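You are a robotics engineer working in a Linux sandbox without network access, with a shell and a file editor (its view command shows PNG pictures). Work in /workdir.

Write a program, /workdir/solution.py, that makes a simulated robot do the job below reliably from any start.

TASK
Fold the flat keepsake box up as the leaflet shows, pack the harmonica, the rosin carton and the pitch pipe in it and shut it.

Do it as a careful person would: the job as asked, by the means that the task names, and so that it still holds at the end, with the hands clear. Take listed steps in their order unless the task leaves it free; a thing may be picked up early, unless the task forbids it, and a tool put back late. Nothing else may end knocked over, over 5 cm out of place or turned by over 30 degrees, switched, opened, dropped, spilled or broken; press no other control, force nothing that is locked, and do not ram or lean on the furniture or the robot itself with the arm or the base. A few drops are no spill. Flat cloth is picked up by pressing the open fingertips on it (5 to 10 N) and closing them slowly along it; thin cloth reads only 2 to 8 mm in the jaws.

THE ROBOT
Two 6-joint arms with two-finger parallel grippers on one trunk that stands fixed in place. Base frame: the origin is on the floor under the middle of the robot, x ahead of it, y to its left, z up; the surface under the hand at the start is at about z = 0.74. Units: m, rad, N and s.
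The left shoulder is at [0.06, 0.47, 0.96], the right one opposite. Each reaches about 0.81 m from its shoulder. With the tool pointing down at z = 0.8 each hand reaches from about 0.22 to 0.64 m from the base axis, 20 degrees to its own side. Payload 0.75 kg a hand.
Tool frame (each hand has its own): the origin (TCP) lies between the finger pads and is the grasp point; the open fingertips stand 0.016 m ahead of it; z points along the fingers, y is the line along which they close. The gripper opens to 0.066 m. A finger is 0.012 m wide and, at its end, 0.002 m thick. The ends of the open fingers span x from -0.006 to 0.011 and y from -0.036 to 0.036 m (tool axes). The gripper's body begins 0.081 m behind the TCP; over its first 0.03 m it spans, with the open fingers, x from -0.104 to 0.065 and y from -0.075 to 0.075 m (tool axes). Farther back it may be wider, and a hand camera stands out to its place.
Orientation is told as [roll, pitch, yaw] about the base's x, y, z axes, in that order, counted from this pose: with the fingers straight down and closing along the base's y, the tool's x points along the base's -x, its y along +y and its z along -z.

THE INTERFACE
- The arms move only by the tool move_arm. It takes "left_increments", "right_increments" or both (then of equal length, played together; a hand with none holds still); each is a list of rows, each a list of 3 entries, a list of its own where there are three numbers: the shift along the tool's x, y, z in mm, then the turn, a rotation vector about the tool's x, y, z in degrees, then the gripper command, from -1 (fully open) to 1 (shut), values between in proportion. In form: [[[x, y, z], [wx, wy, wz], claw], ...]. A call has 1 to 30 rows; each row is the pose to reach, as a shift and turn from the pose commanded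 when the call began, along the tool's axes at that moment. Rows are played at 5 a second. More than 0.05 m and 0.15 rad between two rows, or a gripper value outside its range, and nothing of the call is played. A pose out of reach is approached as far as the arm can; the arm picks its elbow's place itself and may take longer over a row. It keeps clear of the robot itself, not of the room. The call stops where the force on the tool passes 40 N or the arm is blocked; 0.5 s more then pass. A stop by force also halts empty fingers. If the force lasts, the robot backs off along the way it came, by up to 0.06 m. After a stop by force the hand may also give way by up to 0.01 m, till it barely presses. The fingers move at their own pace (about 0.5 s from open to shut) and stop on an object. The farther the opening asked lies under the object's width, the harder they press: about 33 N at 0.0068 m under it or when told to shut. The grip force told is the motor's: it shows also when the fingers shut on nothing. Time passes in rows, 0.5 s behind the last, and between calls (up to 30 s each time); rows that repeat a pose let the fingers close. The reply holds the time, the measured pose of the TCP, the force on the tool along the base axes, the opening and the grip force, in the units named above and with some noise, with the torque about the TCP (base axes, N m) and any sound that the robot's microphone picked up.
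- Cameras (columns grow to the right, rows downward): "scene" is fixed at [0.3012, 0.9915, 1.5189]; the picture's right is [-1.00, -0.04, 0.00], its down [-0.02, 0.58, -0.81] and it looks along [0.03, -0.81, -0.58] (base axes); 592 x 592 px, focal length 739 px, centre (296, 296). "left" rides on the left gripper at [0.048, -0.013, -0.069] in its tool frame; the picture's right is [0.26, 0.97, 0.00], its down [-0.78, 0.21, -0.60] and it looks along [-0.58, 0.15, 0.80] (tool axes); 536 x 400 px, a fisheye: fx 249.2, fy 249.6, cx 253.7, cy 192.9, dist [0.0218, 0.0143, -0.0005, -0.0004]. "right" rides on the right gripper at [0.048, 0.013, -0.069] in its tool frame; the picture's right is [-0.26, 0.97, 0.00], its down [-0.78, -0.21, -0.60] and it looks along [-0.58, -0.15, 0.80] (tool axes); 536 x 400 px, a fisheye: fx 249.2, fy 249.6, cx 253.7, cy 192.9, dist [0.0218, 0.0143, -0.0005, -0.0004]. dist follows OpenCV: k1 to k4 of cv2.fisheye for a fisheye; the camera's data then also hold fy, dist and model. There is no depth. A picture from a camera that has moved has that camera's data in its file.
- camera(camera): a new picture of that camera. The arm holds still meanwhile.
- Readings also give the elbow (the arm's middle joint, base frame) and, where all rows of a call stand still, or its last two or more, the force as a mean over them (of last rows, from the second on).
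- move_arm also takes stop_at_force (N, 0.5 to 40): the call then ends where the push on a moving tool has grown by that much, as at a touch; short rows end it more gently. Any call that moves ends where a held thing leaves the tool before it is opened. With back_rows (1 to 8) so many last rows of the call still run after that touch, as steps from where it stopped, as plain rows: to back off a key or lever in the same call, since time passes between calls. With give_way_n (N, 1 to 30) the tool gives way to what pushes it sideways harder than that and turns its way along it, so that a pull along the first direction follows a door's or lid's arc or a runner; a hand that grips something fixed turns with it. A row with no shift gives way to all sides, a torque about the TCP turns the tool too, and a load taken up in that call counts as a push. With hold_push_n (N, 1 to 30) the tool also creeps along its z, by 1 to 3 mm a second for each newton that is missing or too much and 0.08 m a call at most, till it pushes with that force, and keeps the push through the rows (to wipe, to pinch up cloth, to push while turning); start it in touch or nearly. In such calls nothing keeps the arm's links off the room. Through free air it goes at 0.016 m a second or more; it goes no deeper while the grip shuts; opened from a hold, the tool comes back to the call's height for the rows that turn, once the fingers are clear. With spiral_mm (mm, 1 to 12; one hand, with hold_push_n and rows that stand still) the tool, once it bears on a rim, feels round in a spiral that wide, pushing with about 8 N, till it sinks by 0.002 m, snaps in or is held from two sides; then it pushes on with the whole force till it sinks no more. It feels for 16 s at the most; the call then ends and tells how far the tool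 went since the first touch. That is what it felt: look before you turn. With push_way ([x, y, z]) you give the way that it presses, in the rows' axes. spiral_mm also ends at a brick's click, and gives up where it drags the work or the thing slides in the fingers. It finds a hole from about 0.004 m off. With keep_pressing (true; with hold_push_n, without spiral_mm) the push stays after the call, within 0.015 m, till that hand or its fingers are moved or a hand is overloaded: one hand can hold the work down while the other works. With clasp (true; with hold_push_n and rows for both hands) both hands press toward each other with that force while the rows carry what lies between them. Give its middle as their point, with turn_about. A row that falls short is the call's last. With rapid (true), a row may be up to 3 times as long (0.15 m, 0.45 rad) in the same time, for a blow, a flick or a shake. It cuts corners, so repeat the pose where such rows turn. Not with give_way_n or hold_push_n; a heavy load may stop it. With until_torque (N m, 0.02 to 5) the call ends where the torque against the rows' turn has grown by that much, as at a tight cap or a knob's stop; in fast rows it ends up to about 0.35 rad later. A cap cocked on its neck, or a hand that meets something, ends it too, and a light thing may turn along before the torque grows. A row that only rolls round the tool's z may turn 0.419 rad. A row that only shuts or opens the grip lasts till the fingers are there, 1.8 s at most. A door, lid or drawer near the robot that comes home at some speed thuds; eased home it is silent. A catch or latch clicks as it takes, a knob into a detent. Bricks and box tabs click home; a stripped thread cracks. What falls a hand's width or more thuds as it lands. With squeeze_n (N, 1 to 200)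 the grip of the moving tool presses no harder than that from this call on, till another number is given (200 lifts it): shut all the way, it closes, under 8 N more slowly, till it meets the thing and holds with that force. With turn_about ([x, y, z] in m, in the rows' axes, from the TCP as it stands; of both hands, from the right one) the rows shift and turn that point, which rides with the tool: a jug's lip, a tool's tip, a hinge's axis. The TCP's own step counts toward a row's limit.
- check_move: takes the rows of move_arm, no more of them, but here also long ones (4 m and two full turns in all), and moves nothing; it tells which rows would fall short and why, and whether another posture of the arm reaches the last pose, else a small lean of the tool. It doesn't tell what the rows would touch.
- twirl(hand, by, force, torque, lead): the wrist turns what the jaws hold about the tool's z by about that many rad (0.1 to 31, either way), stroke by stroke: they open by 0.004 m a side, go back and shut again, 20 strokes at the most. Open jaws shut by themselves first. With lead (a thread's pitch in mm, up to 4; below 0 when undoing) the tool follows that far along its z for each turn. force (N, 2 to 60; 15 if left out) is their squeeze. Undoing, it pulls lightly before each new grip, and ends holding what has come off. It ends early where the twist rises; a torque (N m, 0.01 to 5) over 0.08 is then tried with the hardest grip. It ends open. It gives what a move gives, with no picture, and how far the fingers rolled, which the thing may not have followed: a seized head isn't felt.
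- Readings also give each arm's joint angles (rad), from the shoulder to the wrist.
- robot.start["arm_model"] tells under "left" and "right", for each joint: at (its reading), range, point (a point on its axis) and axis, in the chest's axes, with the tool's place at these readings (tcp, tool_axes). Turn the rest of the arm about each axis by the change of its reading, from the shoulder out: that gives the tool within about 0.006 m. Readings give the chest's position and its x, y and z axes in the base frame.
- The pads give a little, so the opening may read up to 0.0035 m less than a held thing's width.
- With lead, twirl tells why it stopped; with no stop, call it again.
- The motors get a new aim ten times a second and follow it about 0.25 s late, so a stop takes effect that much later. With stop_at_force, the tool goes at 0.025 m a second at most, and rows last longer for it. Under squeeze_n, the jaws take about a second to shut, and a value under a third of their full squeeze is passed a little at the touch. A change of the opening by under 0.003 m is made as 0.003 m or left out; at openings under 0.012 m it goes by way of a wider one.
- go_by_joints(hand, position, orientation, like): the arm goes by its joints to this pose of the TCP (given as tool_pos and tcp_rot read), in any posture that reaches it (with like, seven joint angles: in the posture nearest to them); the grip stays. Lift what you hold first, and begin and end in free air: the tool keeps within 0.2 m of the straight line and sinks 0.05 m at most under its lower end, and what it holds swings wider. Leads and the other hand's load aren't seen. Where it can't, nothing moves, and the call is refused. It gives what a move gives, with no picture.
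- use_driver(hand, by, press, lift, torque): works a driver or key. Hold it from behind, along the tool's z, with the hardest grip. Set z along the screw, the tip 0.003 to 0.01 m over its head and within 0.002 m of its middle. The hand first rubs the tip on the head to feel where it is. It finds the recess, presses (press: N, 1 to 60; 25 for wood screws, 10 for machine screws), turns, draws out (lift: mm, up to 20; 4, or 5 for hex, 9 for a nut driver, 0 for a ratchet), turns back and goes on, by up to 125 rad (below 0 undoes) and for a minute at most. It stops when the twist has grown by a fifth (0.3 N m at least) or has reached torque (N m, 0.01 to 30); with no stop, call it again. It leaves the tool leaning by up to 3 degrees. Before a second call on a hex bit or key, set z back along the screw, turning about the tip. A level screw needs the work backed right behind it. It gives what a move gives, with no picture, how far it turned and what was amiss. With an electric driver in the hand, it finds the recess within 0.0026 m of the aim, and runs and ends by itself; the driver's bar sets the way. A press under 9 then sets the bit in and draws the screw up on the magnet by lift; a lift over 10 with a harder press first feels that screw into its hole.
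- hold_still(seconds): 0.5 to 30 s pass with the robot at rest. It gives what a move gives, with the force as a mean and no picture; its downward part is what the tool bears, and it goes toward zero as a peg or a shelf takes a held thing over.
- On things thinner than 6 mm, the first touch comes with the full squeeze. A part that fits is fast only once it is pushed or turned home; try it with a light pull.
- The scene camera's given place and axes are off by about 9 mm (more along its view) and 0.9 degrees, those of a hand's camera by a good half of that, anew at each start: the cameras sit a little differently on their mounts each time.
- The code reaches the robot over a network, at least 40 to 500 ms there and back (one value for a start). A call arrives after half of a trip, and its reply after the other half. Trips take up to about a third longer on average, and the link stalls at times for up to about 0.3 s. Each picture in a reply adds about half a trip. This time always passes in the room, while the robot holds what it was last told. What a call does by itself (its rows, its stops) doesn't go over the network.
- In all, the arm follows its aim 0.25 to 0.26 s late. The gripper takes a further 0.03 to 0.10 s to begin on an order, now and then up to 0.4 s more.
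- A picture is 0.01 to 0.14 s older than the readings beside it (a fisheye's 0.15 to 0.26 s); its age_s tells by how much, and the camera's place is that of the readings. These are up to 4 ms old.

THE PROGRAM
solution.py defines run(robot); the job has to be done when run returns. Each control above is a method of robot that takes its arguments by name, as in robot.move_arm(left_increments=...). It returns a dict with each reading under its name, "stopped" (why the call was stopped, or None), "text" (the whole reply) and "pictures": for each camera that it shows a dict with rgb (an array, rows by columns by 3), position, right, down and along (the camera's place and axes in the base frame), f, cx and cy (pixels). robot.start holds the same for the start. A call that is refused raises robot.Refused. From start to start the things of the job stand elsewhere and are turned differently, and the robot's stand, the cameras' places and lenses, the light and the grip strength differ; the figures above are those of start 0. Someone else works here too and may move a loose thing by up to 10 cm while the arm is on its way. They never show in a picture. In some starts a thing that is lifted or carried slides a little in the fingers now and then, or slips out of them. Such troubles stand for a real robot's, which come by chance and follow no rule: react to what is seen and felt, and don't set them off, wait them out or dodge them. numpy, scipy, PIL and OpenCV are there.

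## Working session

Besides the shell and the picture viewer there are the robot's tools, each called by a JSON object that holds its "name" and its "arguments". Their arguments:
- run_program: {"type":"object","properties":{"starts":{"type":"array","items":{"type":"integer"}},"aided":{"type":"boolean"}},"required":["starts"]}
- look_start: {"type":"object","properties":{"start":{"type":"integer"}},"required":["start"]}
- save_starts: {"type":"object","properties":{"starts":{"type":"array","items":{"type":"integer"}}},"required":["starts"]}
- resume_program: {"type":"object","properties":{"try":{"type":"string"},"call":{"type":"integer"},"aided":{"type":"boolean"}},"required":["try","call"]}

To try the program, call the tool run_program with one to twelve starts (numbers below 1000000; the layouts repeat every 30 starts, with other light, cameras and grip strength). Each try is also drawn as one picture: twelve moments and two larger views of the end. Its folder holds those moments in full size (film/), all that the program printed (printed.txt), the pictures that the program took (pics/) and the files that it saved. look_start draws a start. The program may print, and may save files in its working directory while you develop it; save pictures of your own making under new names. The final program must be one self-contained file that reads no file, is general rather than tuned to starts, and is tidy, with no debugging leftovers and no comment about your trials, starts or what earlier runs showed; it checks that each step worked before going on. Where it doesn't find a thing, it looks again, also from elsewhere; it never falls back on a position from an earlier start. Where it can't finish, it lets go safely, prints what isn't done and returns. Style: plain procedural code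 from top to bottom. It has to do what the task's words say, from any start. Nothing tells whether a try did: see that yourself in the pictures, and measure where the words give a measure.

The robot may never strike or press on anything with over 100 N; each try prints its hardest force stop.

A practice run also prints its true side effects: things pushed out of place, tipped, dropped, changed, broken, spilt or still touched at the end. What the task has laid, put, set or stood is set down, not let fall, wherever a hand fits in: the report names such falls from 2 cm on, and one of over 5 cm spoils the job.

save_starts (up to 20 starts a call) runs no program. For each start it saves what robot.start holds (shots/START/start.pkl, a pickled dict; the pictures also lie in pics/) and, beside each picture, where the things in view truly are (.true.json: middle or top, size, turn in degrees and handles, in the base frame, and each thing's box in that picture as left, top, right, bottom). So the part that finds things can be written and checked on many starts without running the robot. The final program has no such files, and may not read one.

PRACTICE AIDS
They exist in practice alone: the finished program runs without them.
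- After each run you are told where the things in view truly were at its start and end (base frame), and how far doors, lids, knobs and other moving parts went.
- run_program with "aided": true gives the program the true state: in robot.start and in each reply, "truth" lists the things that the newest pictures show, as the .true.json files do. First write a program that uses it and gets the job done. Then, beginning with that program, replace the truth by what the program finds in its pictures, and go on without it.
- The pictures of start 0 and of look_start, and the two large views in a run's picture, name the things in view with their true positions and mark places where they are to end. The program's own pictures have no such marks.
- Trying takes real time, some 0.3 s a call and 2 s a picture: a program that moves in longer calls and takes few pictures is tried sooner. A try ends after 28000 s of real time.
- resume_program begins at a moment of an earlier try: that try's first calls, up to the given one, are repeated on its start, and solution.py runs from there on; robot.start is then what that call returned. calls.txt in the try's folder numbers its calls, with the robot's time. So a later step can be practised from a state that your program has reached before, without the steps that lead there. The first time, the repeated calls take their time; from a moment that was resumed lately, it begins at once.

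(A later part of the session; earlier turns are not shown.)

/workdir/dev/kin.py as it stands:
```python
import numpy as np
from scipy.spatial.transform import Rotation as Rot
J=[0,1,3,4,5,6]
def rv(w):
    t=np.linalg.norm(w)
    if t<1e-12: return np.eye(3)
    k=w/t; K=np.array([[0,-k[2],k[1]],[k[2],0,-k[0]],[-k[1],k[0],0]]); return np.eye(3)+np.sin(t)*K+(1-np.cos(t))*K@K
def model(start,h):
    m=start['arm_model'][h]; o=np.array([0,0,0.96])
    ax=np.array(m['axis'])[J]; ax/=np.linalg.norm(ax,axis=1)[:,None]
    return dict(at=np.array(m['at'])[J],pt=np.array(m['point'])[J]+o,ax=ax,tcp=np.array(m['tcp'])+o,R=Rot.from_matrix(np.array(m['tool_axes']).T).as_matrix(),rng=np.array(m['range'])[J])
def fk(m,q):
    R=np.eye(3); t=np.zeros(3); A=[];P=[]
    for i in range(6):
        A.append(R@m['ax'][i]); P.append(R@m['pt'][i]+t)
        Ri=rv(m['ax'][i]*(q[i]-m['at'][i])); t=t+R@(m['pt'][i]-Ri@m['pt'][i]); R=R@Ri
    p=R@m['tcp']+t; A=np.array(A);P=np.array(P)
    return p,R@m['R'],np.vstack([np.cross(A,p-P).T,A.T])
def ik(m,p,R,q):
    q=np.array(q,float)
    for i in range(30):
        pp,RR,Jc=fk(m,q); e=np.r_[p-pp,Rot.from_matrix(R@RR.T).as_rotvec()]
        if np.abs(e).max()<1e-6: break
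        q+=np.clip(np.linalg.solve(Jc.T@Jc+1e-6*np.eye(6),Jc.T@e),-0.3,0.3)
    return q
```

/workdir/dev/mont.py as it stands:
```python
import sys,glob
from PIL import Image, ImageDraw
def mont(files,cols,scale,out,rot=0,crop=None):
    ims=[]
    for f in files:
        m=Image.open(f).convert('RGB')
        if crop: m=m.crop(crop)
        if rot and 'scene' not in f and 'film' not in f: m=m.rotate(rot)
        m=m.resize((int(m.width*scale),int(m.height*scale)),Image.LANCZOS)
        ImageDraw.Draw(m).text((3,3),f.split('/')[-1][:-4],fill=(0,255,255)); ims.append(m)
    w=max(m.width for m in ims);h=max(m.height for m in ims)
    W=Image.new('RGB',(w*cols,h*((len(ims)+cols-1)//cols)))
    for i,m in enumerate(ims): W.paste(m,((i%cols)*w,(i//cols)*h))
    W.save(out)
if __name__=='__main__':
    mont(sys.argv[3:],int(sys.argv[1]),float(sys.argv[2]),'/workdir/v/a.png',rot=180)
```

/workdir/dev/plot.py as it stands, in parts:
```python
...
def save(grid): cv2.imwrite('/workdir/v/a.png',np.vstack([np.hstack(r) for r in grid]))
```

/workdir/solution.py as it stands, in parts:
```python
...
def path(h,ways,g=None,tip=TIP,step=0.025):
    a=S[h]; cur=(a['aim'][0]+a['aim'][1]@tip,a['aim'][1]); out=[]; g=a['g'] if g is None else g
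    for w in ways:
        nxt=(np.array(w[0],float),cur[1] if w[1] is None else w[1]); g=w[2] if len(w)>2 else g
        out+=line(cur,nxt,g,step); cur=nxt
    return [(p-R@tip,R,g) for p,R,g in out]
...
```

{"name": "resume_program", "arguments": {"try": "062_start19", "call": 1053, "aided": true}}

```text
start 19: the program ran to its end; ended at 1658 s after 24 calls; force stops 0; side effects: none; picture: runs/063_start19/film.png
truly, at the start (base frame, m): flat keepsake box middle [0.386, -0.026, 0.741], turned 179.0 degrees; harmonica middle [0.341, 0.387, 0.749], turned -59.0 degrees; flat keepsake box inside top [0.386, -0.027, 0.743], turned 179.0 degrees; rosin carton middle [0.276, 0.246, 0.749], turned -162.0 degrees; pitch pipe middle [0.443, 0.278, 0.748], turned 76.0 degrees; flat keepsake box right side middle [0.269, -0.023, 0.741], turned to 0.0 degrees (shut 90.0, open 0.0); flat keepsake box right front ear middle [0.272, 0.1, 0.741], turned to -0.0 degrees (shut 90.0, open 0.0); flat keepsake box front wall middle [0.389, 0.097, 0.741], turned to -0.0 degrees (shut 90.0, open 0.0); flat keepsake box wall top middle [0.39, 0.125, 0.741], turned to -0.0 degrees (shut 90.0, open 0.0); flat keepsake box inner wall middle [0.39, 0.154, 0.741], turned to 0.0 degrees (shut 90.0, open 0.0); flat keepsake box right back ear middle [0.266, -0.144, 0.741], turned to 0.0 degrees (shut 90.0, open 0.0); flat keepsake box back wall middle [0.383, -0.148, 0.741], turned to -0.0 degrees (shut 90.0, open 0.0); flat keepsake box left side middle [0.503, -0.029, 0.741], turned to 0.0 degrees (shut 90.0, open 0.0); flat keepsake box left front ear middle [0.506, 0.094, 0.741], turned to -0.0 degrees (shut 90.0, open 0.0); flat keepsake box left back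 ear middle [0.5, -0.15, 0.741], turned to 0.0 degrees (shut 90.0, open 0.0); flat keepsake box right lid wing middle [0.272, -0.265, 0.741], turned to 0.0 degrees (shut 90.0, open 0.0)
truly, at the end (base frame, m): flat keepsake box middle [0.351, -0.055, 0.741], turned -169.0 degrees; flat keepsake box inside top [0.351, -0.056, 0.743], turned -169.0 degrees; flat keepsake box wall top middle [0.334, 0.037, 0.793], turned to 87.4 degrees (shut 90.0, open 0.0); flat keepsake box front wall middle [0.333, 0.041, 0.767], turned to 89.4 degrees (shut 90.0, open 0.0); flat keepsake box lid flap middle [0.335, 0.029, 0.771], turned to 93.5 degrees (shut 90.0, open 0.0); flat keepsake box inner wall middle [0.334, 0.033, 0.768], turned to 91.8 degrees (shut 90.0, open 0.0); flat keepsake box right front ear middle [0.272, 0.025, 0.767], turned to 89.6 degrees (shut 90.0, open 0.0); flat keepsake box back wall middle [0.369, -0.149, 0.767], turned to 90.6 degrees (shut 90.0, open 0.0); flat keepsake box lid middle [0.352, -0.059, 0.792], turned to 89.4 degrees (shut 90.0, open 0.0); flat keepsake box right lid wing middle [0.265, -0.072, 0.772], turned to 87.8 degrees (shut 90.0, open 0.0); flat keepsake box right side middle [0.261, -0.072, 0.767], turned to 89.2 degrees (shut 90.0, open 0.0); flat keepsake box left lid wing middle [0.438, -0.039, 0.772], turned to 87.9 degrees (shut 90.0, open 0.0); flat keepsake box left side middle [0.441, -0.038, 0.767], turned to 89.5 degrees (shut 90.0, open 0.0)
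truly, parts that move: flat keepsake box right side turns from 90 (shut) to 0 (open) degrees: 0 at the start, 0 to 89.2 on the way, 89.2 at the end; flat keepsake box right front ear turns from 90 (shut) to 0 (open) degrees: -0 at the start, -0 to 89.6 on the way, 89.6 at the end; flat keepsake box front wall turns from 90 (shut) to 0 (open) degrees: -0 at the start, -0 to 89.6 on the way, 89.4 at the end; flat keepsake box wall top turns from 90 (shut) to 0 (open) degrees: -0 at the start, -0 to 87.5 on the way, 87.4 at the end; flat keepsake box inner wall turns from 90 (shut) to 0 (open) degrees: 0 at the start, 0 to 91.8 on the way, 91.8 at the end; flat keepsake box right back ear turns from 90 (shut) to 0 (open) degrees: 0 at the start, 0 to 95.4 on the way, 95.4 at the end; flat keepsake box back wall turns from 90 (shut) to 0 (open) degrees: -0 at the start, -0 to 90.7 on the way, 90.6 at the end; flat keepsake box left side turns from 90 (shut) to 0 (open) degrees: 0 at the start, 0 to 89.8 on the way, 89.5 at the end
ready bw=91 lid=61 flap=92 lw=88 rw=87 be=96 ls=90 wt=87 [0.35, -0.055, 0.741] -169.0 0 [-6.3  2.7 -1.2] [-0.4  0.9 -0.2]
163 bw=91 lid=71 flap=92 lw=88 rw=87 be=96 ls=90 wt=87 [0.351, -0.054, 0.741] -169.0 0 [-1.8 -2.   0.8] [-0.1 -0.2  0.5]
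tucked bw=91 lid=71 flap=110 lw=88 rw=87 be=96 ls=90 wt=87 [0.351, -0.054, 0.741] -169.0 0
170 bw=91 lid=78 flap=124 lw=88 rw=88 be=96 ls=90 wt=87 [0.351, -0.055, 0.741] -169.0 0 [ 0.3  1.9 -2.4] [1.5 0.8 2.9]
away bw=91 lid=78 flap=96 lw=88 rw=88 be=96 ls=90 wt=87 [0.351, -0.055, 0.741] -169.0 0
179 bw=91 lid=88 flap=94 lw=88 rw=88 be=96 ls=90 wt=87 [0.351, -0.055, 0.741] -169.0 0 [-1.1  1.  -0.6] [0.1 0.1 0.5]
5 bw=91 lid=88 flap=94 lw=88 rw=88 be=96 ls=90 wt=87 [0.351, -0.055, 0.741] -169.0 0 [ 0.3 -0.   0.8]
10 bw=91 lid=89 flap=94 lw=88 rw=88 be=96 ls=90 wt=87 [0.351, -0.055, 0.741] -169.0 0 [ 0.3 -0.   0.8]
off bw=91 lid=89 flap=94 lw=88 rw=88 be=96 ls=90 wt=87 [0.351, -0.055, 0.741] -169.0 0
off bw=91 lid=89 flap=94 lw=88 rw=88 be=96 ls=90 wt=87 [0.351, -0.055, 0.741] -169.0 0
```

View /workdir/runs/063_start19/film.png

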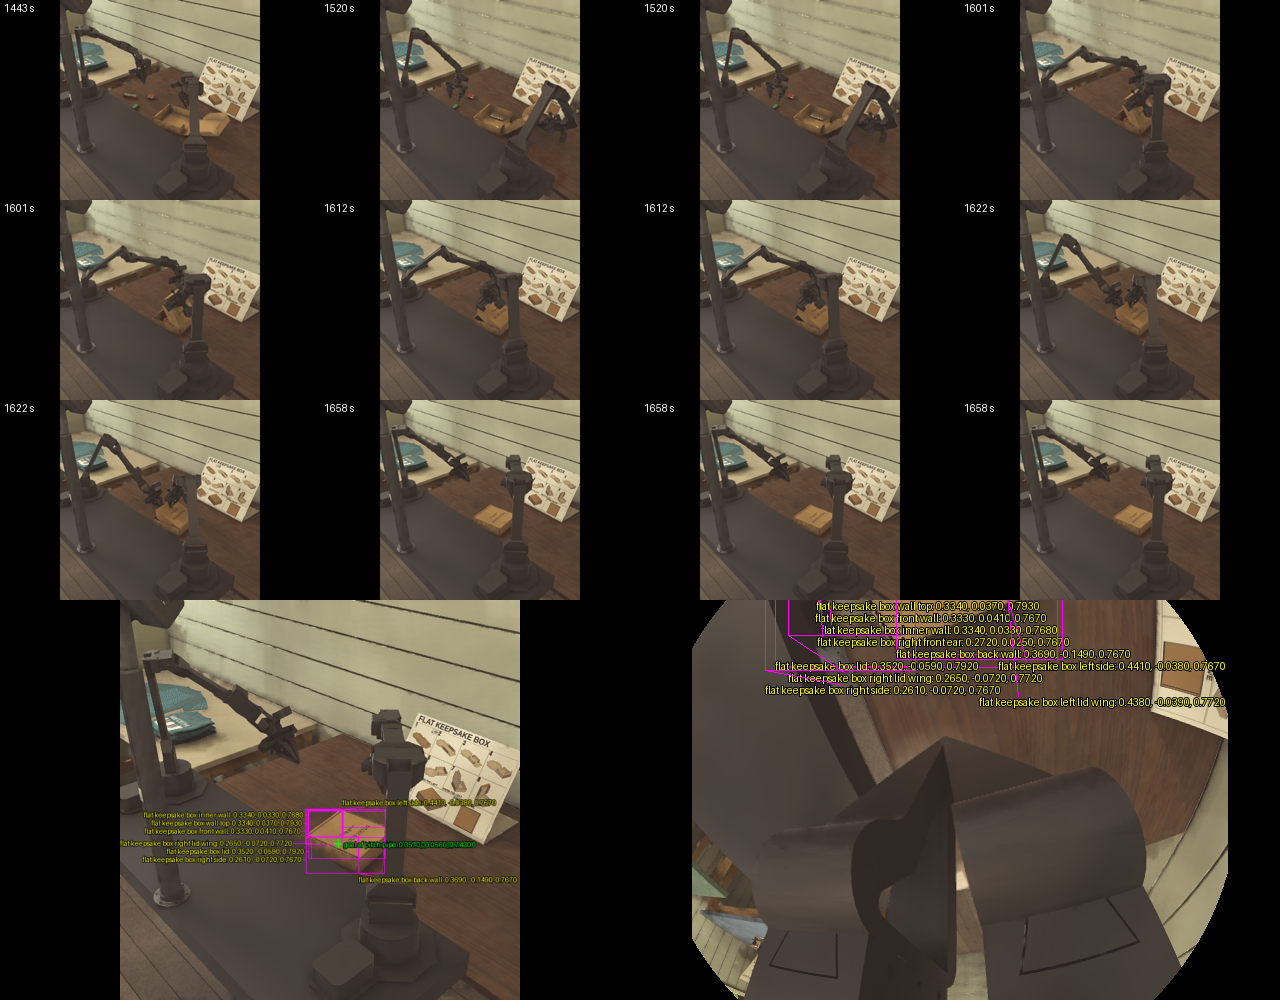

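```bash
cd /workdir && cat dev/calib.py dev/finger.py dev/outline.py dev/rect.py
```

```text
import pickle,sys,json; sys.path.insert(0,'dev')
from rect import *
from kin import *
import io,contextlib
with contextlib.redirect_stdout(io.StringIO()): import finger
from scipy.ndimage import map_coordinates
from scipy.optimize import least_squares
from PIL import Image
np.set_printoptions(suppress=True,precision=1,linewidth=200)
R0=np.diag([-1.,1,-1])
SH=np.array([11.24,1.47,-16.6,17.29,14.88,1.89,0,4.97,0,0])/1000; SH[:4]-=0.0014
half=np.array([(0.0864,-0.2036),(0.0895,-0.149),(0.0945,-0.1525),(0.132,-0.1525),(0.141,-0.135),(0.141,-0.094),(0.143,-0.093),(0.143,0.093),(0.141,0.094),(0.141,0.135),(0.132,0.152),(0.093,0.152),(0.089,0.154),(0.108,0.165),(0.12,0.18),(0.1295,0.2),(0.1295,0.307),(0.087,0.3225),(0.087,0.33),(0.08,0.332),(0.0695,0.372)])
poly=-np.vstack([half,half[::-1]*[-1,1]])
pts=[];nrm=[]
for a,b in zip(poly,np.roll(poly,-1,0)):
    L=np.linalg.norm(b-a)
    if L<0.035: continue
    for t in np.arange(0.005,L-0.004,0.004): pts.append(a+(b-a)*t/L); nrm.append([(b-a)[1]/L,-(b-a)[0]/L])
for sg in (-1,1):
    for u in np.arange(0.036,0.067,0.003): pts+=[(sg*u,0.092),(sg*u,0.0872)]; nrm+=[(0,-1),(0,1)]
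    for v in (0.0886,0.0896,0.0906): pts+=[(sg*0.033,v),(sg*0.0688,v)]; nrm+=[(sg,0),(-sg,0)]
pts=np.array(pts,float);nrm=np.array(nrm,float)
pts[(pts[:,1]>0.2)&(abs(pts[:,0])>0.034)&(abs(pts[:,0])<0.0676),1]+=0.004
def fmask(c,w):
    m=np.zeros((400,536),np.uint8)
    for sg in (-1,1):
        for H in ([(0,0,16),(10,0,16),(10,2,16),(0,2,16),(-25,6,-54),(20,5,-34),(20,24,-34),(-25,33,-54),(20,33,-54),(20,6,-54)],[(x,y,z) for x,z in ((20,-28),(28,-33),(31,-42),(28,-52),(22,-80),(-25,-80),(-27,-50)) for y in (5,33)]):
            H=(np.array(H)/1000+[0,w/2,0])*[1,sg,1]; t=np.linspace(0,1,7)[:,None,None,None]
            P=(H[:,None]*t+H[None]*(1-t)).reshape(-1,3)
            cv2.fillConvexPoly(m,cv2.convexHull(np.clip(project(c,P),-2000,2000).astype(np.int32)),1)
    yy,xx=np.mgrid[:400,:536]; m[np.hypot(xx-c['cx'],yy-c['cy'])>272]=1; m[[0,-1]]=1; m[:,[0,-1]]=1
    return cv2.dilate(m,np.ones((9,9),np.uint8))
def moved(pic,x):
    R=rv(x[3:]); q=dict(pic); q['position']=pic['position']+x[:3]
    for k in ('right','down','along'): q[k]=R@pic[k]
    return q
def meas(q,mask,P,N,w):
    T=np.cross([0,0,1],N); im=cv2.GaussianBlur(q['rgb'].astype(np.float32),(0,0),0.7); F=im[...,0]+0.5*im[...,1]-im[...,2]
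    uv=project(q,P); t=project(q,P+T*1e-3)-uv; t/=np.linalg.norm(t,axis=1)[:,None]
    n=np.c_[t[:,1],-t[:,0]]; n*=np.sign(((project(q,P+N*1e-3)-uv)*n).sum(1))[:,None]
    s=np.arange(-w-1,w+1.01,0.25); U=uv[:,None]+s[None,:,None]*n[:,None]
    v=map_coordinates(F,[U[...,1],U[...,0]],order=1,mode='nearest'); bad=map_coordinates(mask,[U[...,1],U[...,0]],order=0,cval=1)>0
    g=v[:,:-8]-v[:,8:]; g[bad[:,:-8]|bad[:,8:]]=0; s2=s[4:-4]; k=g.argmax(1); i=np.arange(len(k))
    wg=np.clip(g-0.5*g[i,k][:,None],0,None)*(abs(s2-s2[k][:,None])<2); pos=(wg*s2).sum(1)/(wg.sum(1)+1e-9)
    ok=(g[i,k]>18)&~bad[:,len(s)//2]
    return uv+pos[:,None]*n,n,ok
def mount(h,pics):
    best=None
    for x0 in ([0,0,0],[6,0,0],[-6,0,0],[0,6,0],[0,-6,0],[0,0,8],[0,0,-8],[-5,0,10]):
        x=np.r_[np.array(x0)/1000,0,0,0]
        for win in (20,10,4,3):
            M=[finger.measure(h,p,x,SH,w,win) for p,w in pics]
            r=least_squares(lambda x: np.concatenate([((project(finger.cam(h,p,x),finger.edges(SH,w)[:,0])-m)*n).sum(1)[ok] for (p,w),(m,n,ok) in zip(pics,M)]+[x[:3]/0.02,x[3:]/0.01]),x,loss='cauchy',f_scale=max(win/5,0.5),x_scale=0.001); x=r.x
        sc=(abs(r.fun[:-6])<0.5).sum()
        if best is None or sc>best[0]: best=(sc,x)
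    return best[1]
if __name__=='__main__':
  res={}; vis=[]
  for s_ in (19,16):
    L=pickle.load(open(f'runs/006_start{s_}/log.pkl','rb')); st=L[0]; L=L[1:]
    b=[t for t in st['truth'] if t['name']=='flat keepsake box'][0]; Rb=rv(np.array([0,0,np.radians(b['yaw']-180)]))
    P=np.c_[pts,np.full(len(pts),0.0)]@Rb.T+[*b['centre'][:2],0.7425]; N=np.c_[nrm,0*nrm[:,0]]@Rb.T
    for h in ('right','left'):
        V=[r for r in L if h in r['pictures']]; xm=mount(h,[(r['pictures'][h],r['reading'][h+'_grip_width']) for r in V[:3]])
        c=finger.cam(h,V[0]['pictures'][h],xm); mask=fmask(c,0.066); Rc=np.c_[c['right'],c['down'],c['along']]
        m=model(st,h); views=[]
        for r in V[5:]:
            p=r['pictures'][h]; rd=r['reading']; R=Rot.from_euler('xyz',rd[h+'_tcp_rot']).as_matrix()@R0
            Rn=np.c_[p['right'],p['down'],p['along']]@finger.MOUNT[h][1].T; pn=p['position']-Rn@finger.MOUNT[h][0]
            q=ik(m,pn,Rot.from_matrix(Rn).as_matrix(),np.array(rd[h+'_joint angles'])[J]); views.append((p,q,pn-rd[h+'_tool_pos']))
        print(s_,h,'cam-vs-reading',np.mean([v[2] for v in views],0)*1000,np.std([v[2] for v in views],0)*1000)
        def camof(v,z):
            p,R,_=fk(m,v[1]+z[:6]); Rr=R@rv(z[9:12])@Rc
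            return dict(v[0],position=p+R@(z[6:9]+rv(z[9:12])@c['position'])+z[12:15],right=Rr[:,0],down=Rr[:,1],along=Rr[:,2])
        z=np.zeros(15)
        for w in (30,20,12,6,4,3):
            M=[meas(camof(v,z),mask,P,N,w) for v in views]
            f=lambda z: np.concatenate([((project(camof(v,z),P[ok])-mm[ok])*n[ok]).sum(1) for v,(mm,n,ok) in zip(views,M)]+[z[:6]/0.03,z[6:9]/0.005,z[9:12]/0.03,z[12:]/0.005])
            r=least_squares(f,z,loss='cauchy',f_scale=max(w/5,0.7),x_scale=0.001,max_nfev=12); z=r.x
        print(' dq',np.degrees(z[:6]).round(2),'tool',z[6:9]*1000,np.degrees(z[9:12]),'base',z[12:]*1000,'res px',np.percentile(abs(r.fun),[50,80]),len(r.fun))
        out=[]
        for v in views:
            q0=camof(v,z); x=np.zeros(6)
            for w in (8,4,2):
                mm,n,ok=meas(moved(q0,x),mask,P,N,w)
                r=least_squares(lambda x: np.r_[((project(moved(q0,x),P[ok])-mm[ok])*n[ok]).sum(1),x[:3]/0.005,x[3:]/0.03],x,loss='cauchy',f_scale=0.6,x_scale=0.001); x=r.x
            qq=moved(q0,x); Rt=np.c_[qq['right'],qq['down'],qq['along']]@Rc.T; pt=qq['position']-Rt@c['position']
            R1=np.c_[q0['right'],q0['down'],q0['along']]@Rc.T; p1=q0['position']-R1@c['position']
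            out.append((v[1],pt,Rt,pt-p1,x[3:],ok.sum(),np.median(abs(r.fun))))
        print('  resid tcp rms',np.sqrt(np.mean([o[3]**2 for o in out],0))*1000,'rot',np.degrees(np.sqrt(np.mean([o[4]**2 for o in out],0))).round(2),'px',np.median([o[6] for o in out]).round(2))
        res[s_,h]=(m,out)
        im=views[3][0]['rgb'].copy(); im[mask>0]//=2
        for u in project(camof(views[3],z),P): cv2.circle(im,(int(u[0]),int(u[1])),1,(0,255,255),-1)
        vis.append(im)
  Image.fromarray(np.vstack([np.hstack(vis[:2]),np.hstack(vis[2:])])).save('v/a.png'); pickle.dump(res,open('dev/calres.pkl','wb'))
import pickle,sys; sys.path.insert(0,'dev')
from rect import *
from kin import *
from scipy.ndimage import map_coordinates
from scipy.optimize import least_squares
np.set_printoptions(suppress=True,precision=2,linewidth=200)
R0=np.diag([-1.,1,-1])
st=pickle.load(open('shots/0/start.pkl','rb'))
MOUNT={}
for h in ('left','right'):
    acc=[];accR=[]
    for i in range(30):
        d=pickle.load(open(f'shots/{i}/start.pkl','rb')); p=d['pictures'][h]
        R=Rot.from_euler('xyz',d[h+'_tcp_rot']).as_matrix()@R0
        acc.append(R.T@(p['position']-d[h+'_tool_pos'])); accR.append(R.T@np.c_[p['right'],p['down'],p['along']])
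    print(h,np.mean(acc,0)*1000,np.std(acc,0)*1000,np.round(np.mean(accR,0).T,4).tolist(),np.std(accR,0).max(), {k:p[k] for k in ('f','fy','cx','cy')})
    MOUNT[h]=(np.mean(acc,0),np.mean(accR,0))
def cam(h,pic,x):
    R=rv(x[3:6])@MOUNT[h][1]; return dict(pic,position=MOUNT[h][0]+x[:3],right=R[:,0],down=R[:,1],along=R[:,2])
def edges(s,w):
    xa,xb,xc,xd,yd,t,yt,yc,yb,zb=s
    out=[]
    for sg in (-1,1):
        A=np.array([xa,0,0.016]);A2=np.array([xa,t,0.016]);B=np.array([xb,yb,0.016+zb]);C=np.array([xc,yc,-0.034]);D=np.array([xd,yd,-0.014])
        for a,b,n,t0,t1 in ((A,B,5,0.2,0.8),(B,C,12,0.06,0.8),(A2,D,12,0.1,0.9)):
            if n==5 and w<0.06: continue
            for tt in np.linspace(t0,t1,n):
                out.append([(a+(b-a)*tt+[0,w/2+yt,0])*[1,sg,1],(a+(b-a)*(tt+0.01)+[0,w/2+yt,0])*[1,sg,1],(np.array([0.002,0.004,0.0])+[0,w/2,0])*[1,sg,1]])
    return np.array(out)
def measure(h,pic,x,s,w,win):
    E=edges(s,w); c=cam(h,pic,x); uv=project(c,E[:,0]); t=project(c,E[:,1])-uv; t/=np.linalg.norm(t,axis=1)[:,None]; n=np.c_[t[:,1],-t[:,0]]
    n*=-np.sign(((project(c,E[:,2])-uv)*n).sum(1))[:,None]
    F=cv2.GaussianBlur(pic['rgb'].astype(np.float32)[...,:2].sum(2),(0,0),0.7)
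    ss=np.arange(-win-1,win+1.01,0.125); U=uv[:,None]+ss[None,:,None]*n[:,None]; v=map_coordinates(F,[U[...,1],U[...,0]],order=1,mode='nearest')
    g=v[:,16:]-v[:,:-16]; k=g.argmax(1); i=np.arange(len(k)); ok=g[i,k]>50
    wgt=np.clip(g-0.5*g[i,k][:,None],0,None); pos=(wgt*ss[8:-8]).sum(1)/(wgt.sum(1)+1e-9)
    return uv+pos[:,None]*n,n,ok
if __name__=='__main__':
    data=[]
    for s_ in (19,16):
        L=pickle.load(open(f'runs/006_start{s_}/log.pkl','rb'))[1:]
        for h in ('right','left'):
            data.append((h,[(r['pictures'][h],r['reading'][h+'_grip_width']) for r in L if h in r['pictures']][:4]))
    s=np.array([0.0097,-0.002,-0.009,0.0167,0.01,0.001,0,0.003,0,0]); X=np.zeros((4,6))
    for win in (25,25,15,8,4,3,3):
        M=[[measure(h,p,X[i],s,w,win) for p,w in v] for i,(h,v) in enumerate(data)]
        def f(z):
            s=z[:10];X=z[10:].reshape(-1,6); out=[s[8:]/0.0003,X[:,:3].ravel()/0.005,X[:,3:].ravel()/0.006]
            for i,(h,v) in enumerate(data):
                for (p,w),(m,n,ok) in zip(v,M[i]): out.append(((project(cam(h,p,X[i]),edges(s,w)[:,0])-m)*n).sum(1)[ok])
            return np.concatenate(out)
        r=least_squares(f,np.r_[s,X.ravel()],loss='cauchy',f_scale=max(win/5,0.5),x_scale=0.001); s=r.x[:10];X=r.x[10:].reshape(-1,6)
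        print(win,s*1000,np.median(abs(r.fun)),len(r.fun))
    print(X[:,:3]*1000,np.degrees(X[:,3:]))
    out=[]
    for i in range(30):
        d=pickle.load(open(f'shots/{i}/start.pkl','rb')); h='right'; p=d['pictures'][h]; best=None
        for x0 in ([0,0,0],[5,0,0],[-5,0,0],[0,5,0],[0,-5,0],[0,0,5],[0,0,-5]):
            x=np.r_[np.array(x0)/1000,0,0,0]
            for win in (20,10,4,3):
                m,n,ok=measure(h,p,x,s,0.066,win)
                r=least_squares(lambda x: np.r_[((project(cam(h,p,x),edges(s,0.066)[:,0])-m)*n).sum(1)[ok],x[:3]/0.02,x[3:]/0.002],x,loss='cauchy',f_scale=max(win/5,0.5),x_scale=0.001); x=r.x
            sc=(abs(r.fun[:-6])<0.7).sum()
            if best is None or sc>best[0]: best=(sc,x)
        if best[0]>=30: out.append(best[1][:3]*1000)
    out=np.array(out); print(len(out),out.mean(0),out.std(0),np.abs(out).max(0))
import pickle,sys,json; sys.path.insert(0,'dev')
from rect import *
from PIL import Image
from scipy.spatial.transform import Rotation as Rot
from scipy.ndimage import map_coordinates
from scipy.optimize import least_squares
np.set_printoptions(suppress=True,precision=2,linewidth=200)
half=np.array([(0.088,-0.2048),(0.088,-0.149),(0.093,-0.151),(0.132,-0.151),(0.141,-0.136),(0.141,-0.094),(0.143,-0.093),(0.143,0.093),(0.141,0.094),(0.141,0.135),(0.132,0.150),(0.093,0.150),(0.09,0.151),(0.108,0.162),(0.12,0.178),(0.127,0.195),(0.127,0.305),(0.087,0.324),(0.087,0.331),(0.081,0.333),(0.072,0.371)])
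poly=np.vstack([half,half[::-1]*[-1,1]])
pts=[];nrm=[]
for a,b in zip(poly,np.roll(poly,-1,0)):
    L=np.linalg.norm(b-a)
    if L<0.035: continue
    for t in np.arange(0.006,L-0.005,0.004): pts.append(a+(b-a)*t/L); nrm.append([(b-a)[1]/L,-(b-a)[0]/L])
pts=np.array(pts);nrm=np.array(nrm)
def moved(pic,x):
    R=Rot.from_rotvec(x[3:]).as_matrix(); q=dict(pic); q['position']=pic['position']+x[:3]
    for k in ('right','down','along'): q[k]=R@pic[k]
    return q
def fit(pic,c,yaw):
    a=np.radians(yaw); R=np.array([[np.cos(a),-np.sin(a)],[np.sin(a),np.cos(a)]])
    P=np.c_[pts@R.T+c[:2],np.full(len(pts),0.742)]; N=np.c_[nrm@R.T,np.zeros(len(pts))]; T=np.cross([0,0,1],N)
    im=cv2.GaussianBlur(pic['rgb'].astype(np.float32),(0,0),0.8); F=im[...,0]+im[...,1]
    thr=np.percentile(F,85)
    x=np.zeros(6)
    for w in (30,20,10,5,3,3):
        q=moved(pic,x); uv=project(q,P); t=project(q,P+T*1e-3)-uv; t/=np.linalg.norm(t,axis=1)[:,None]
        n=np.c_[t[:,1],-t[:,0]]; n*=np.sign(((project(q,P+N*1e-3)-uv)*n).sum(1))[:,None]
        s=np.arange(-w-3,w+3.01,0.25); U=uv[:,None]+s[None,:,None]*n[:,None]
        v=map_coordinates(F,[U[...,1],U[...,0]],order=1,mode='nearest')
        g=v[:,:-8]-v[:,8:]; g=g[:,8:-8]; s2=s[12:-12]; k=g.argmax(1); i=np.arange(len(k))
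        out=v[i,np.minimum(k+24,v.shape[1]-1)]
        ok=(g[i,k]>30)&(uv[:,0]>5)&(uv[:,0]<530)&(uv[:,1]>5)&(uv[:,1]<395)&(out>0.27*thr)
        m=uv+s2[k][:,None]*n
        f=lambda x: np.r_[((project(moved(pic,x),P[ok])-m[ok])*n[ok]).sum(1),x[:3]/0.02,x[3:]/0.1]
        x=least_squares(f,x,loss='cauchy',f_scale=max(w/6,0.5)).x
    return x,np.median(np.abs(f(x))),ok.sum()
acc=[]
for i in range(30):
    d=pickle.load(open(f'shots/{i}/start.pkl','rb')); th={t['name']:t for c in ('scene','right') for t in json.load(open(f'shots/{i}/pics/000_{c}.true.json'))['things']}
    b=th['flat keepsake box']; pic=d['pictures']['right']
    x,e,n=fit(pic,np.array(b['centre']),b['yaw']); print(i,x[:3]*1000,np.degrees(x[3:]),round(e,2),n)
    if e<0.6:
        im=rect(moved(pic,x),b['centre'],b['yaw'],(-0.16,0.16),(-0.22,0.39),0.0004,0.742).astype(np.float32)
        im*=200/np.percentile(im[...,0],75); im[im[...,0]<70]=np.nan; acc.append(im.astype(np.float16))
acc=np.array(acc); out=np.zeros(acc.shape[1:],np.float32)
for r in range(0,800,100): out[r:r+100]=np.nanmedian(acc[:,r:r+100].astype(np.float32),0)
out=np.clip(np.nan_to_num(out),0,255).astype(np.uint8); np.save('dev/avg.npy',out)
for v in np.arange(-0.2,0.39,0.05): cv2.putText(out,'%d'%round(v*1000),(int((v+0.22)/0.0004),12),0,0.4,(0,255,255)); cv2.line(out,(int((v+0.22)/0.0004),0),(int((v+0.22)/0.0004),25),(0,255,255))
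for a in poly: cv2.circle(out,(int((a[1]+0.22)/0.0004),int((a[0]+0.16)/0.0004)),2,(0,0,255),-1)
Image.fromarray(out).save('v/a.png')
import numpy as np, cv2
def project(pic,P):
    d=P-pic['position']; x=d@pic['right']; y=d@pic['down']; z=d@pic['along']
    if pic.get('model')=='fisheye':
        r=np.hypot(x,y)+1e-12; th=np.arctan2(r,z); k=pic['dist']; t2=th*th
        td=th*(1+t2*(k[0]+t2*(k[1]+t2*(k[2]+t2*k[3]))))
        return np.stack([pic['cx']+pic['f']*td*x/r,pic['cy']+pic['fy']*td*y/r],-1)
    return np.stack([pic['cx']+pic['f']*x/z,pic['cy']+pic['f']*y/z],-1)
def rect(pic,c,yaw,xr,yr,res,z=0.743):
    xs=np.arange(xr[0],xr[1],res); ys=np.arange(yr[0],yr[1],res)
    X,Y=np.meshgrid(xs,ys,indexing='ij'); a=np.radians(yaw)
    P=np.stack([c[0]+X*np.cos(a)-Y*np.sin(a),c[1]+X*np.sin(a)+Y*np.cos(a),0*X+z],-1)
    uv=project(pic,P).astype(np.float32)
    return cv2.remap(pic['rgb'],uv[...,0],uv[...,1],cv2.INTER_CUBIC)
```

```bash
cd /workdir && time python3 dev/calib.py; sed -n '/^def run/,$p' runs/006_start19/solution.py | cut -c1-240; python3 - <<'EOF'
import sys; sys.path.insert(0,'dev')
from mont import mont
mont(['shots/%d/pics/000_right.png'%i for i in range(30)],6,0.5,'v/b.png',rot=180)
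EOF
```

```text
19 right cam-vs-reading [-0.5  0.1  0. ] [0.2 0.2 0.2]
 dq [-0.7 -0.3  0.2  3.8 -1.3 -2.2] tool [-0.6  0.3 -1.4] [-0.1 -0.3 -0.7] base [ 1.  -5.9 -1.9] res px [0.3 0.6] 3878
  resid tcp rms [1.5 0.8 1.1] rot [0.1 0.3 0.2] px 0.14
19 left cam-vs-reading [0.8 0.1 0.3] [0.1 0.2 0.3]
 dq [-2.3 -0.3 -0.1  5.7  0.3  0.8] tool [-1.3  0.2  0.4] [ 0.  -0.1 -0.8] base [-5.   0.   0.1] res px [0.2 0.5] 4783
  resid tcp rms [0.9 0.6 0.7] rot [0.1 0.3 0.1] px 0.12
16 right cam-vs-reading [-0.1  0.8  0.1] [0.2 0.1 0.2]
 dq [ 0.5 -0.4  0.4 -0.3 -1.4 -0.6] tool [-1.7  0.4 -0.6] [ 0.  -0.  -0.6] base [-0.3 -2.7 -3.1] res px [0.3 0.6] 3526
  resid tcp rms [1.1 0.5 1. ] rot [0.2 0.2 0.1] px 0.13
16 left cam-vs-reading [ 0.3 -0.6  0.2] [0.2 0.2 0.2]
 dq [-0.3  0.3 -0.1  0.7  0.1  0.2] tool [-1.5  0.3  0.1] [ 0.1  0.  -0.2] base [-1.3  0.3  2.2] res px [0.2 0.5] 5238
  resid tcp rms [0.5 0.6 0.5] rot [0.1 0.1 0.1] px 0.15
def run(robot):
    init(robot)
    b=truth()['flat keepsake box']; c=np.array(b['centre']); th=b['yaw']-180; c[2]=0.74
    B=lambda u,v,z: c+rot('z',th)@[u,v,z]
    rng=np.random.default_rng(1); rec=[]
    S['log'].append(robot.start)
    for h,sg in (('right',-1),('left',1)):
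        if h=='right': go('left',[0.3,0.35,1.0],R0)
        else: go('right',[0.3,-0.35,1.0],R0)
        go(h,B(0.0,sg*0.03,0.05),lean(sg*90,15 if h=='right' else 25,-sg*90),hold=1)
        for g in (-1,-0.5,0,0.5,1,-1):
            go(h,S['cmd'][h][0],g=g,hold=3); snap(h)
        for i in range(22):
            u,v,z=rng.uniform(-0.1,0.08),rng.uniform(0.0,0.2),rng.uniform(0.09,0.2)
            if h=='right': v+=rng.uniform(-0.03,0.1)
            az,tl,yw=rng.uniform(60,170),rng.uniform(0,35),rng.uniform(-150,30)
            if v<0.08: tl=max(tl,18); az=110+0.3*(az-110)
            go(h,B(u,sg*v+0.03*(h=='left'),z),lean(sg*az,tl,sg*yw),hold=1); r=snap(h); r['cmd']=S['cmd'][h]
            for k in range(3):
                go(h,S['cmd'][h][0]+rng.normal(0,0.012,3),Rot.from_rotvec(rng.normal(0,0.04,3)).as_matrix()@S['cmd'][h][1],hold=1); rec.append((h,S['cmd'][h],S['last']))
    dump(); pickle.dump(rec,open('rec.pkl','wb'))
real	0m24.285s
user	0m31.916s
sys	0m0.308s
```

View /workdir/v/b.png

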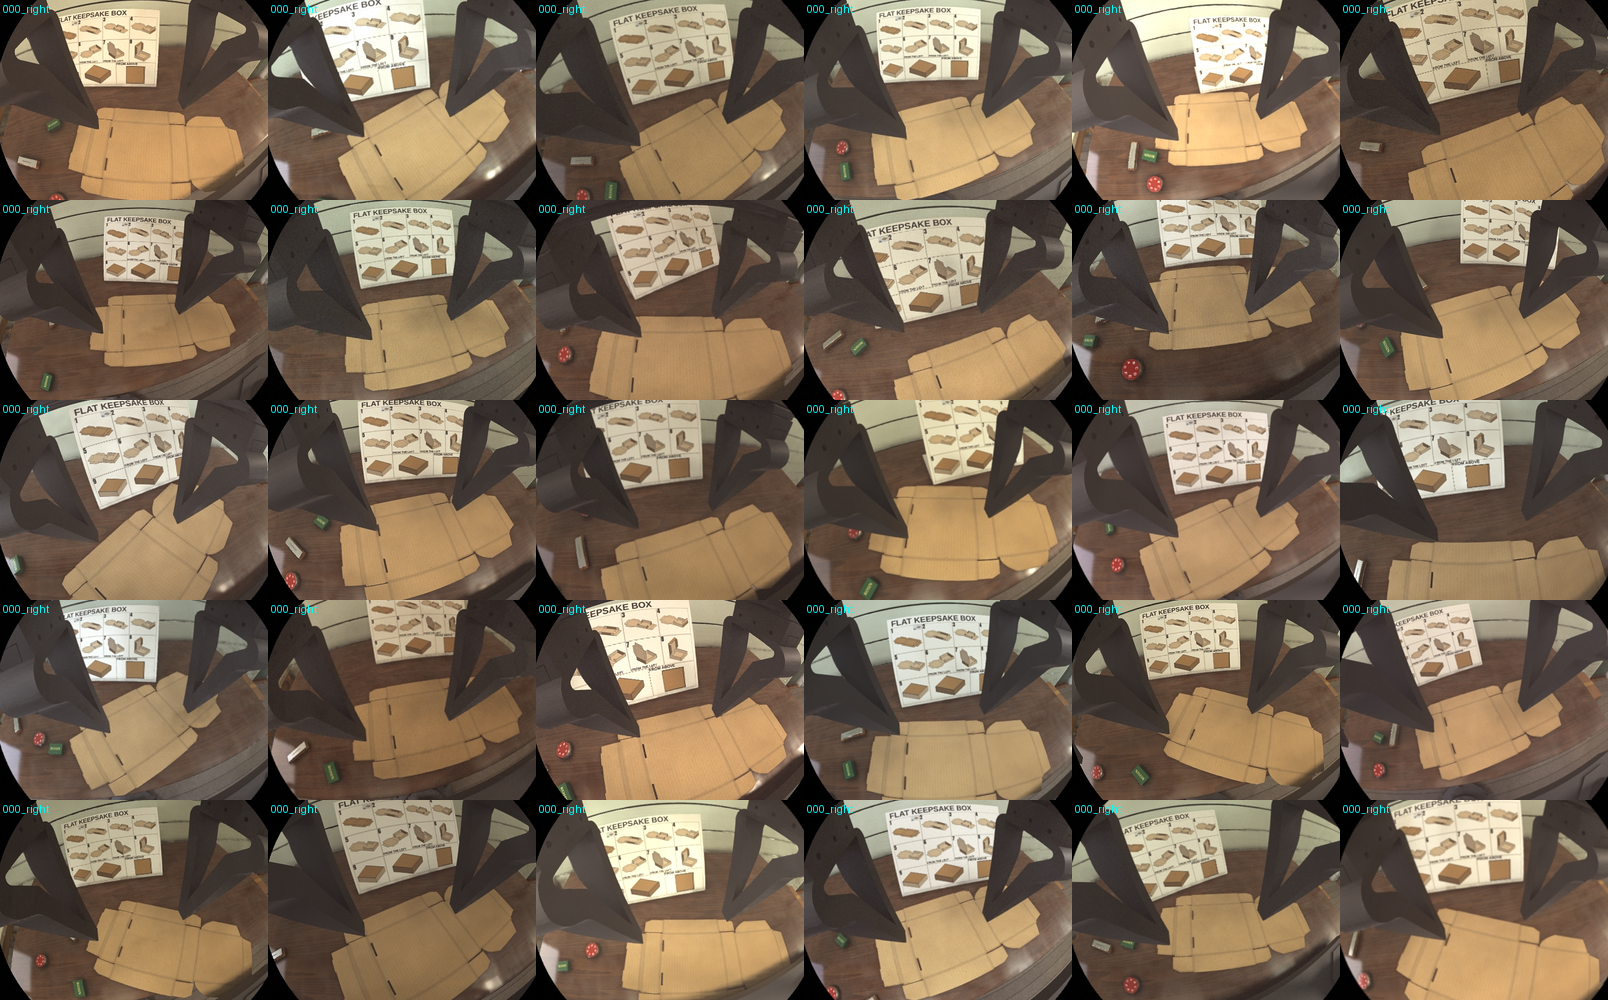

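```bash
cd /workdir && python3 - <<'EOF'
import pickle,glob,numpy as np,cv2
from PIL import Image
for f in sorted(glob.glob('runs/0[3-6]*/log.pkl')):
    L=pickle.load(open(f,'rb')); print(f[5:16],[ (k,sum(k in r['pictures'] for r in L)) for k in ('left','right')],end='; ')
pick=[]
for run,idx in (('039_start19',[2]),('041_start19',[3]),('057_start19',[0,9,16]),('062_start19',[3,7])):
    L=[r for r in pickle.load(open('runs/%s/log.pkl'%run,'rb')) if 'scene' not in r['pictures']]
    pick+=[list(L[min(i,len(L)-1)]['pictures'].values())[0]['rgb'] for i in idx]
L=[r for r in pickle.load(open('runs/062_start19/log.pkl','rb')) if 'scene' not in r['pictures']]; pick.append(list(L[4]['pictures'].values())[0]['rgb'])
rows=[]
for im in pick:
    f=cv2.GaussianBlur(im.astype(np.float32),(0,0),1.2)+8; l=np.log(f); c=(l[...,1]-l[...,2])
    rows.append(np.vstack([im,np.repeat(np.clip(c*450,0,255).astype(np.uint8)[...,None],3,2)]))
Image.fromarray(cv2.resize(np.vstack([np.hstack(rows[:4]),np.hstack(rows[4:8])]),None,fx=0.72,fy=0.72,interpolation=cv2.INTER_AREA)).save('v/a.png')
EOF
for r in 039 041 043 048; do echo "== $r"; sed -n '/^def run/,$p' runs/${r}_start19/solution.py | cut -c1-260; done
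```

```text
036_start19 [('left', 0), ('right', 10)]; 039_start19 [('left', 0), ('right', 6)]; 040_start19 [('left', 0), ('right', 6)]; 041_start19 [('left', 0), ('right', 5)]; 042_start19 [('left', 0), ('right', 4)]; 044_start19 [('left', 5), ('right', 0)]; 052_start19 [('left', 2), ('right', 7)]; 054_start19 [('left', 2), ('right', 7)]; 055_start19 [('left', 3), ('right', 2)]; 056_start19 [('left', 0), ('right', 1)]; 057_start19 [('left', 5), ('right', 27)]; 058_start19 [('left', 6), ('right', 9)]; 062_start19 [('left', 13), ('right', 3)]; 063_start19 [('left', 4), ('right', 2)]; == 039
def run(robot):
    resume(robot,'037_start19','near'); h='right'
    pump(h,(-0.0915,-0.02),(-1,0),1,0.0515,86,'right side'); ck('sides')
    dump()
== 041
def run(robot):
    resume(robot,'040_start19','shifted'); h='right'
    pin('left',0,0.19,lean(100,40,0)); show('left')
    for su,sv in ((1,-1),(-1,-1),(-1,1),(1,1)):
        go(h,frame()[0](0,0,0.1)); snap(h); ear(h,su,sv)
    snap(h); snap('scene'); ck('ears'); dump()
== 043
def run(robot):
    resume(robot,'041_start19','ears'); h='right'
    liftoff('left'); go('left',[0.35,0.15,0.95])
    pump(h,(0,0.151),(0,1),1,0.0526,20,'inner',amax=62,tmax=47)
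    shift(h,(0.31,-0.15),0); ck('inner')
    B,th=frame(); pin(h,0,-0.03,rot('x',30)@down(np.array([-1.,0,0])),22); ck('pinned')
    snap('scene'); roll('left'); ck('rolled'); h='left'
    stay(h,claw(0.035),3); go(h,tippos(h)+[0,0,0.06]); print(angles(snap(h)))
    snap('scene'); dump()
== 048
def run(robot):
    resume(robot,'043_start19','pinned')
    snap('scene'); roll('left'); ck('rolled'); h='right'
    def st(tag):
        print(tag,' '.join('%.1f'%ang(k) for k in('front wall','wall top','inner wall','left side')),'tip',(tippos(h)-[0.315,-0.16+0.0967,0.7415])*1000,'w%.1f f%.0f'%(width('left')*1000,ff('left')),S['last'][h+'_ft_force'])
    B,th=frame(); st('r')
    go(h,tippos(h)+[0,0,0.008],step=0.003); go(h,B(0,-0.08,0.12))
    R=rot('x',50)@down(np.array([0,1.,0])); P=B(0.05,0.0967+0.008,0.056)
    travel(h,P+[0,-0.12,0.03],R,1); go(h,P+[0,0,0.012],free=True); settle(h,1); snap('scene'); st('above')
    go(h,P,step=0.004); st('on'); stay('left',1,3,(0,0,-9),squeeze_n=15); st('loose')
    for N in (8,14,20,26,32,38):
        play({h:[(P-R@TIP,R,1,-EZ*N)]*3}); st('N%d'%N)
    snap('scene'); snap('left'); ck('pressed')
    stay('left',claw(0.05),3); st('open'); go(h,tippos(h)+[0,0,0.008],step=0.003); st('up'); go(h,tippos(h)+[0,-0.06,0.02]); st('off'); go('left',tippos('left')+[0,0,0.06]); snap('left'); st('end')
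```

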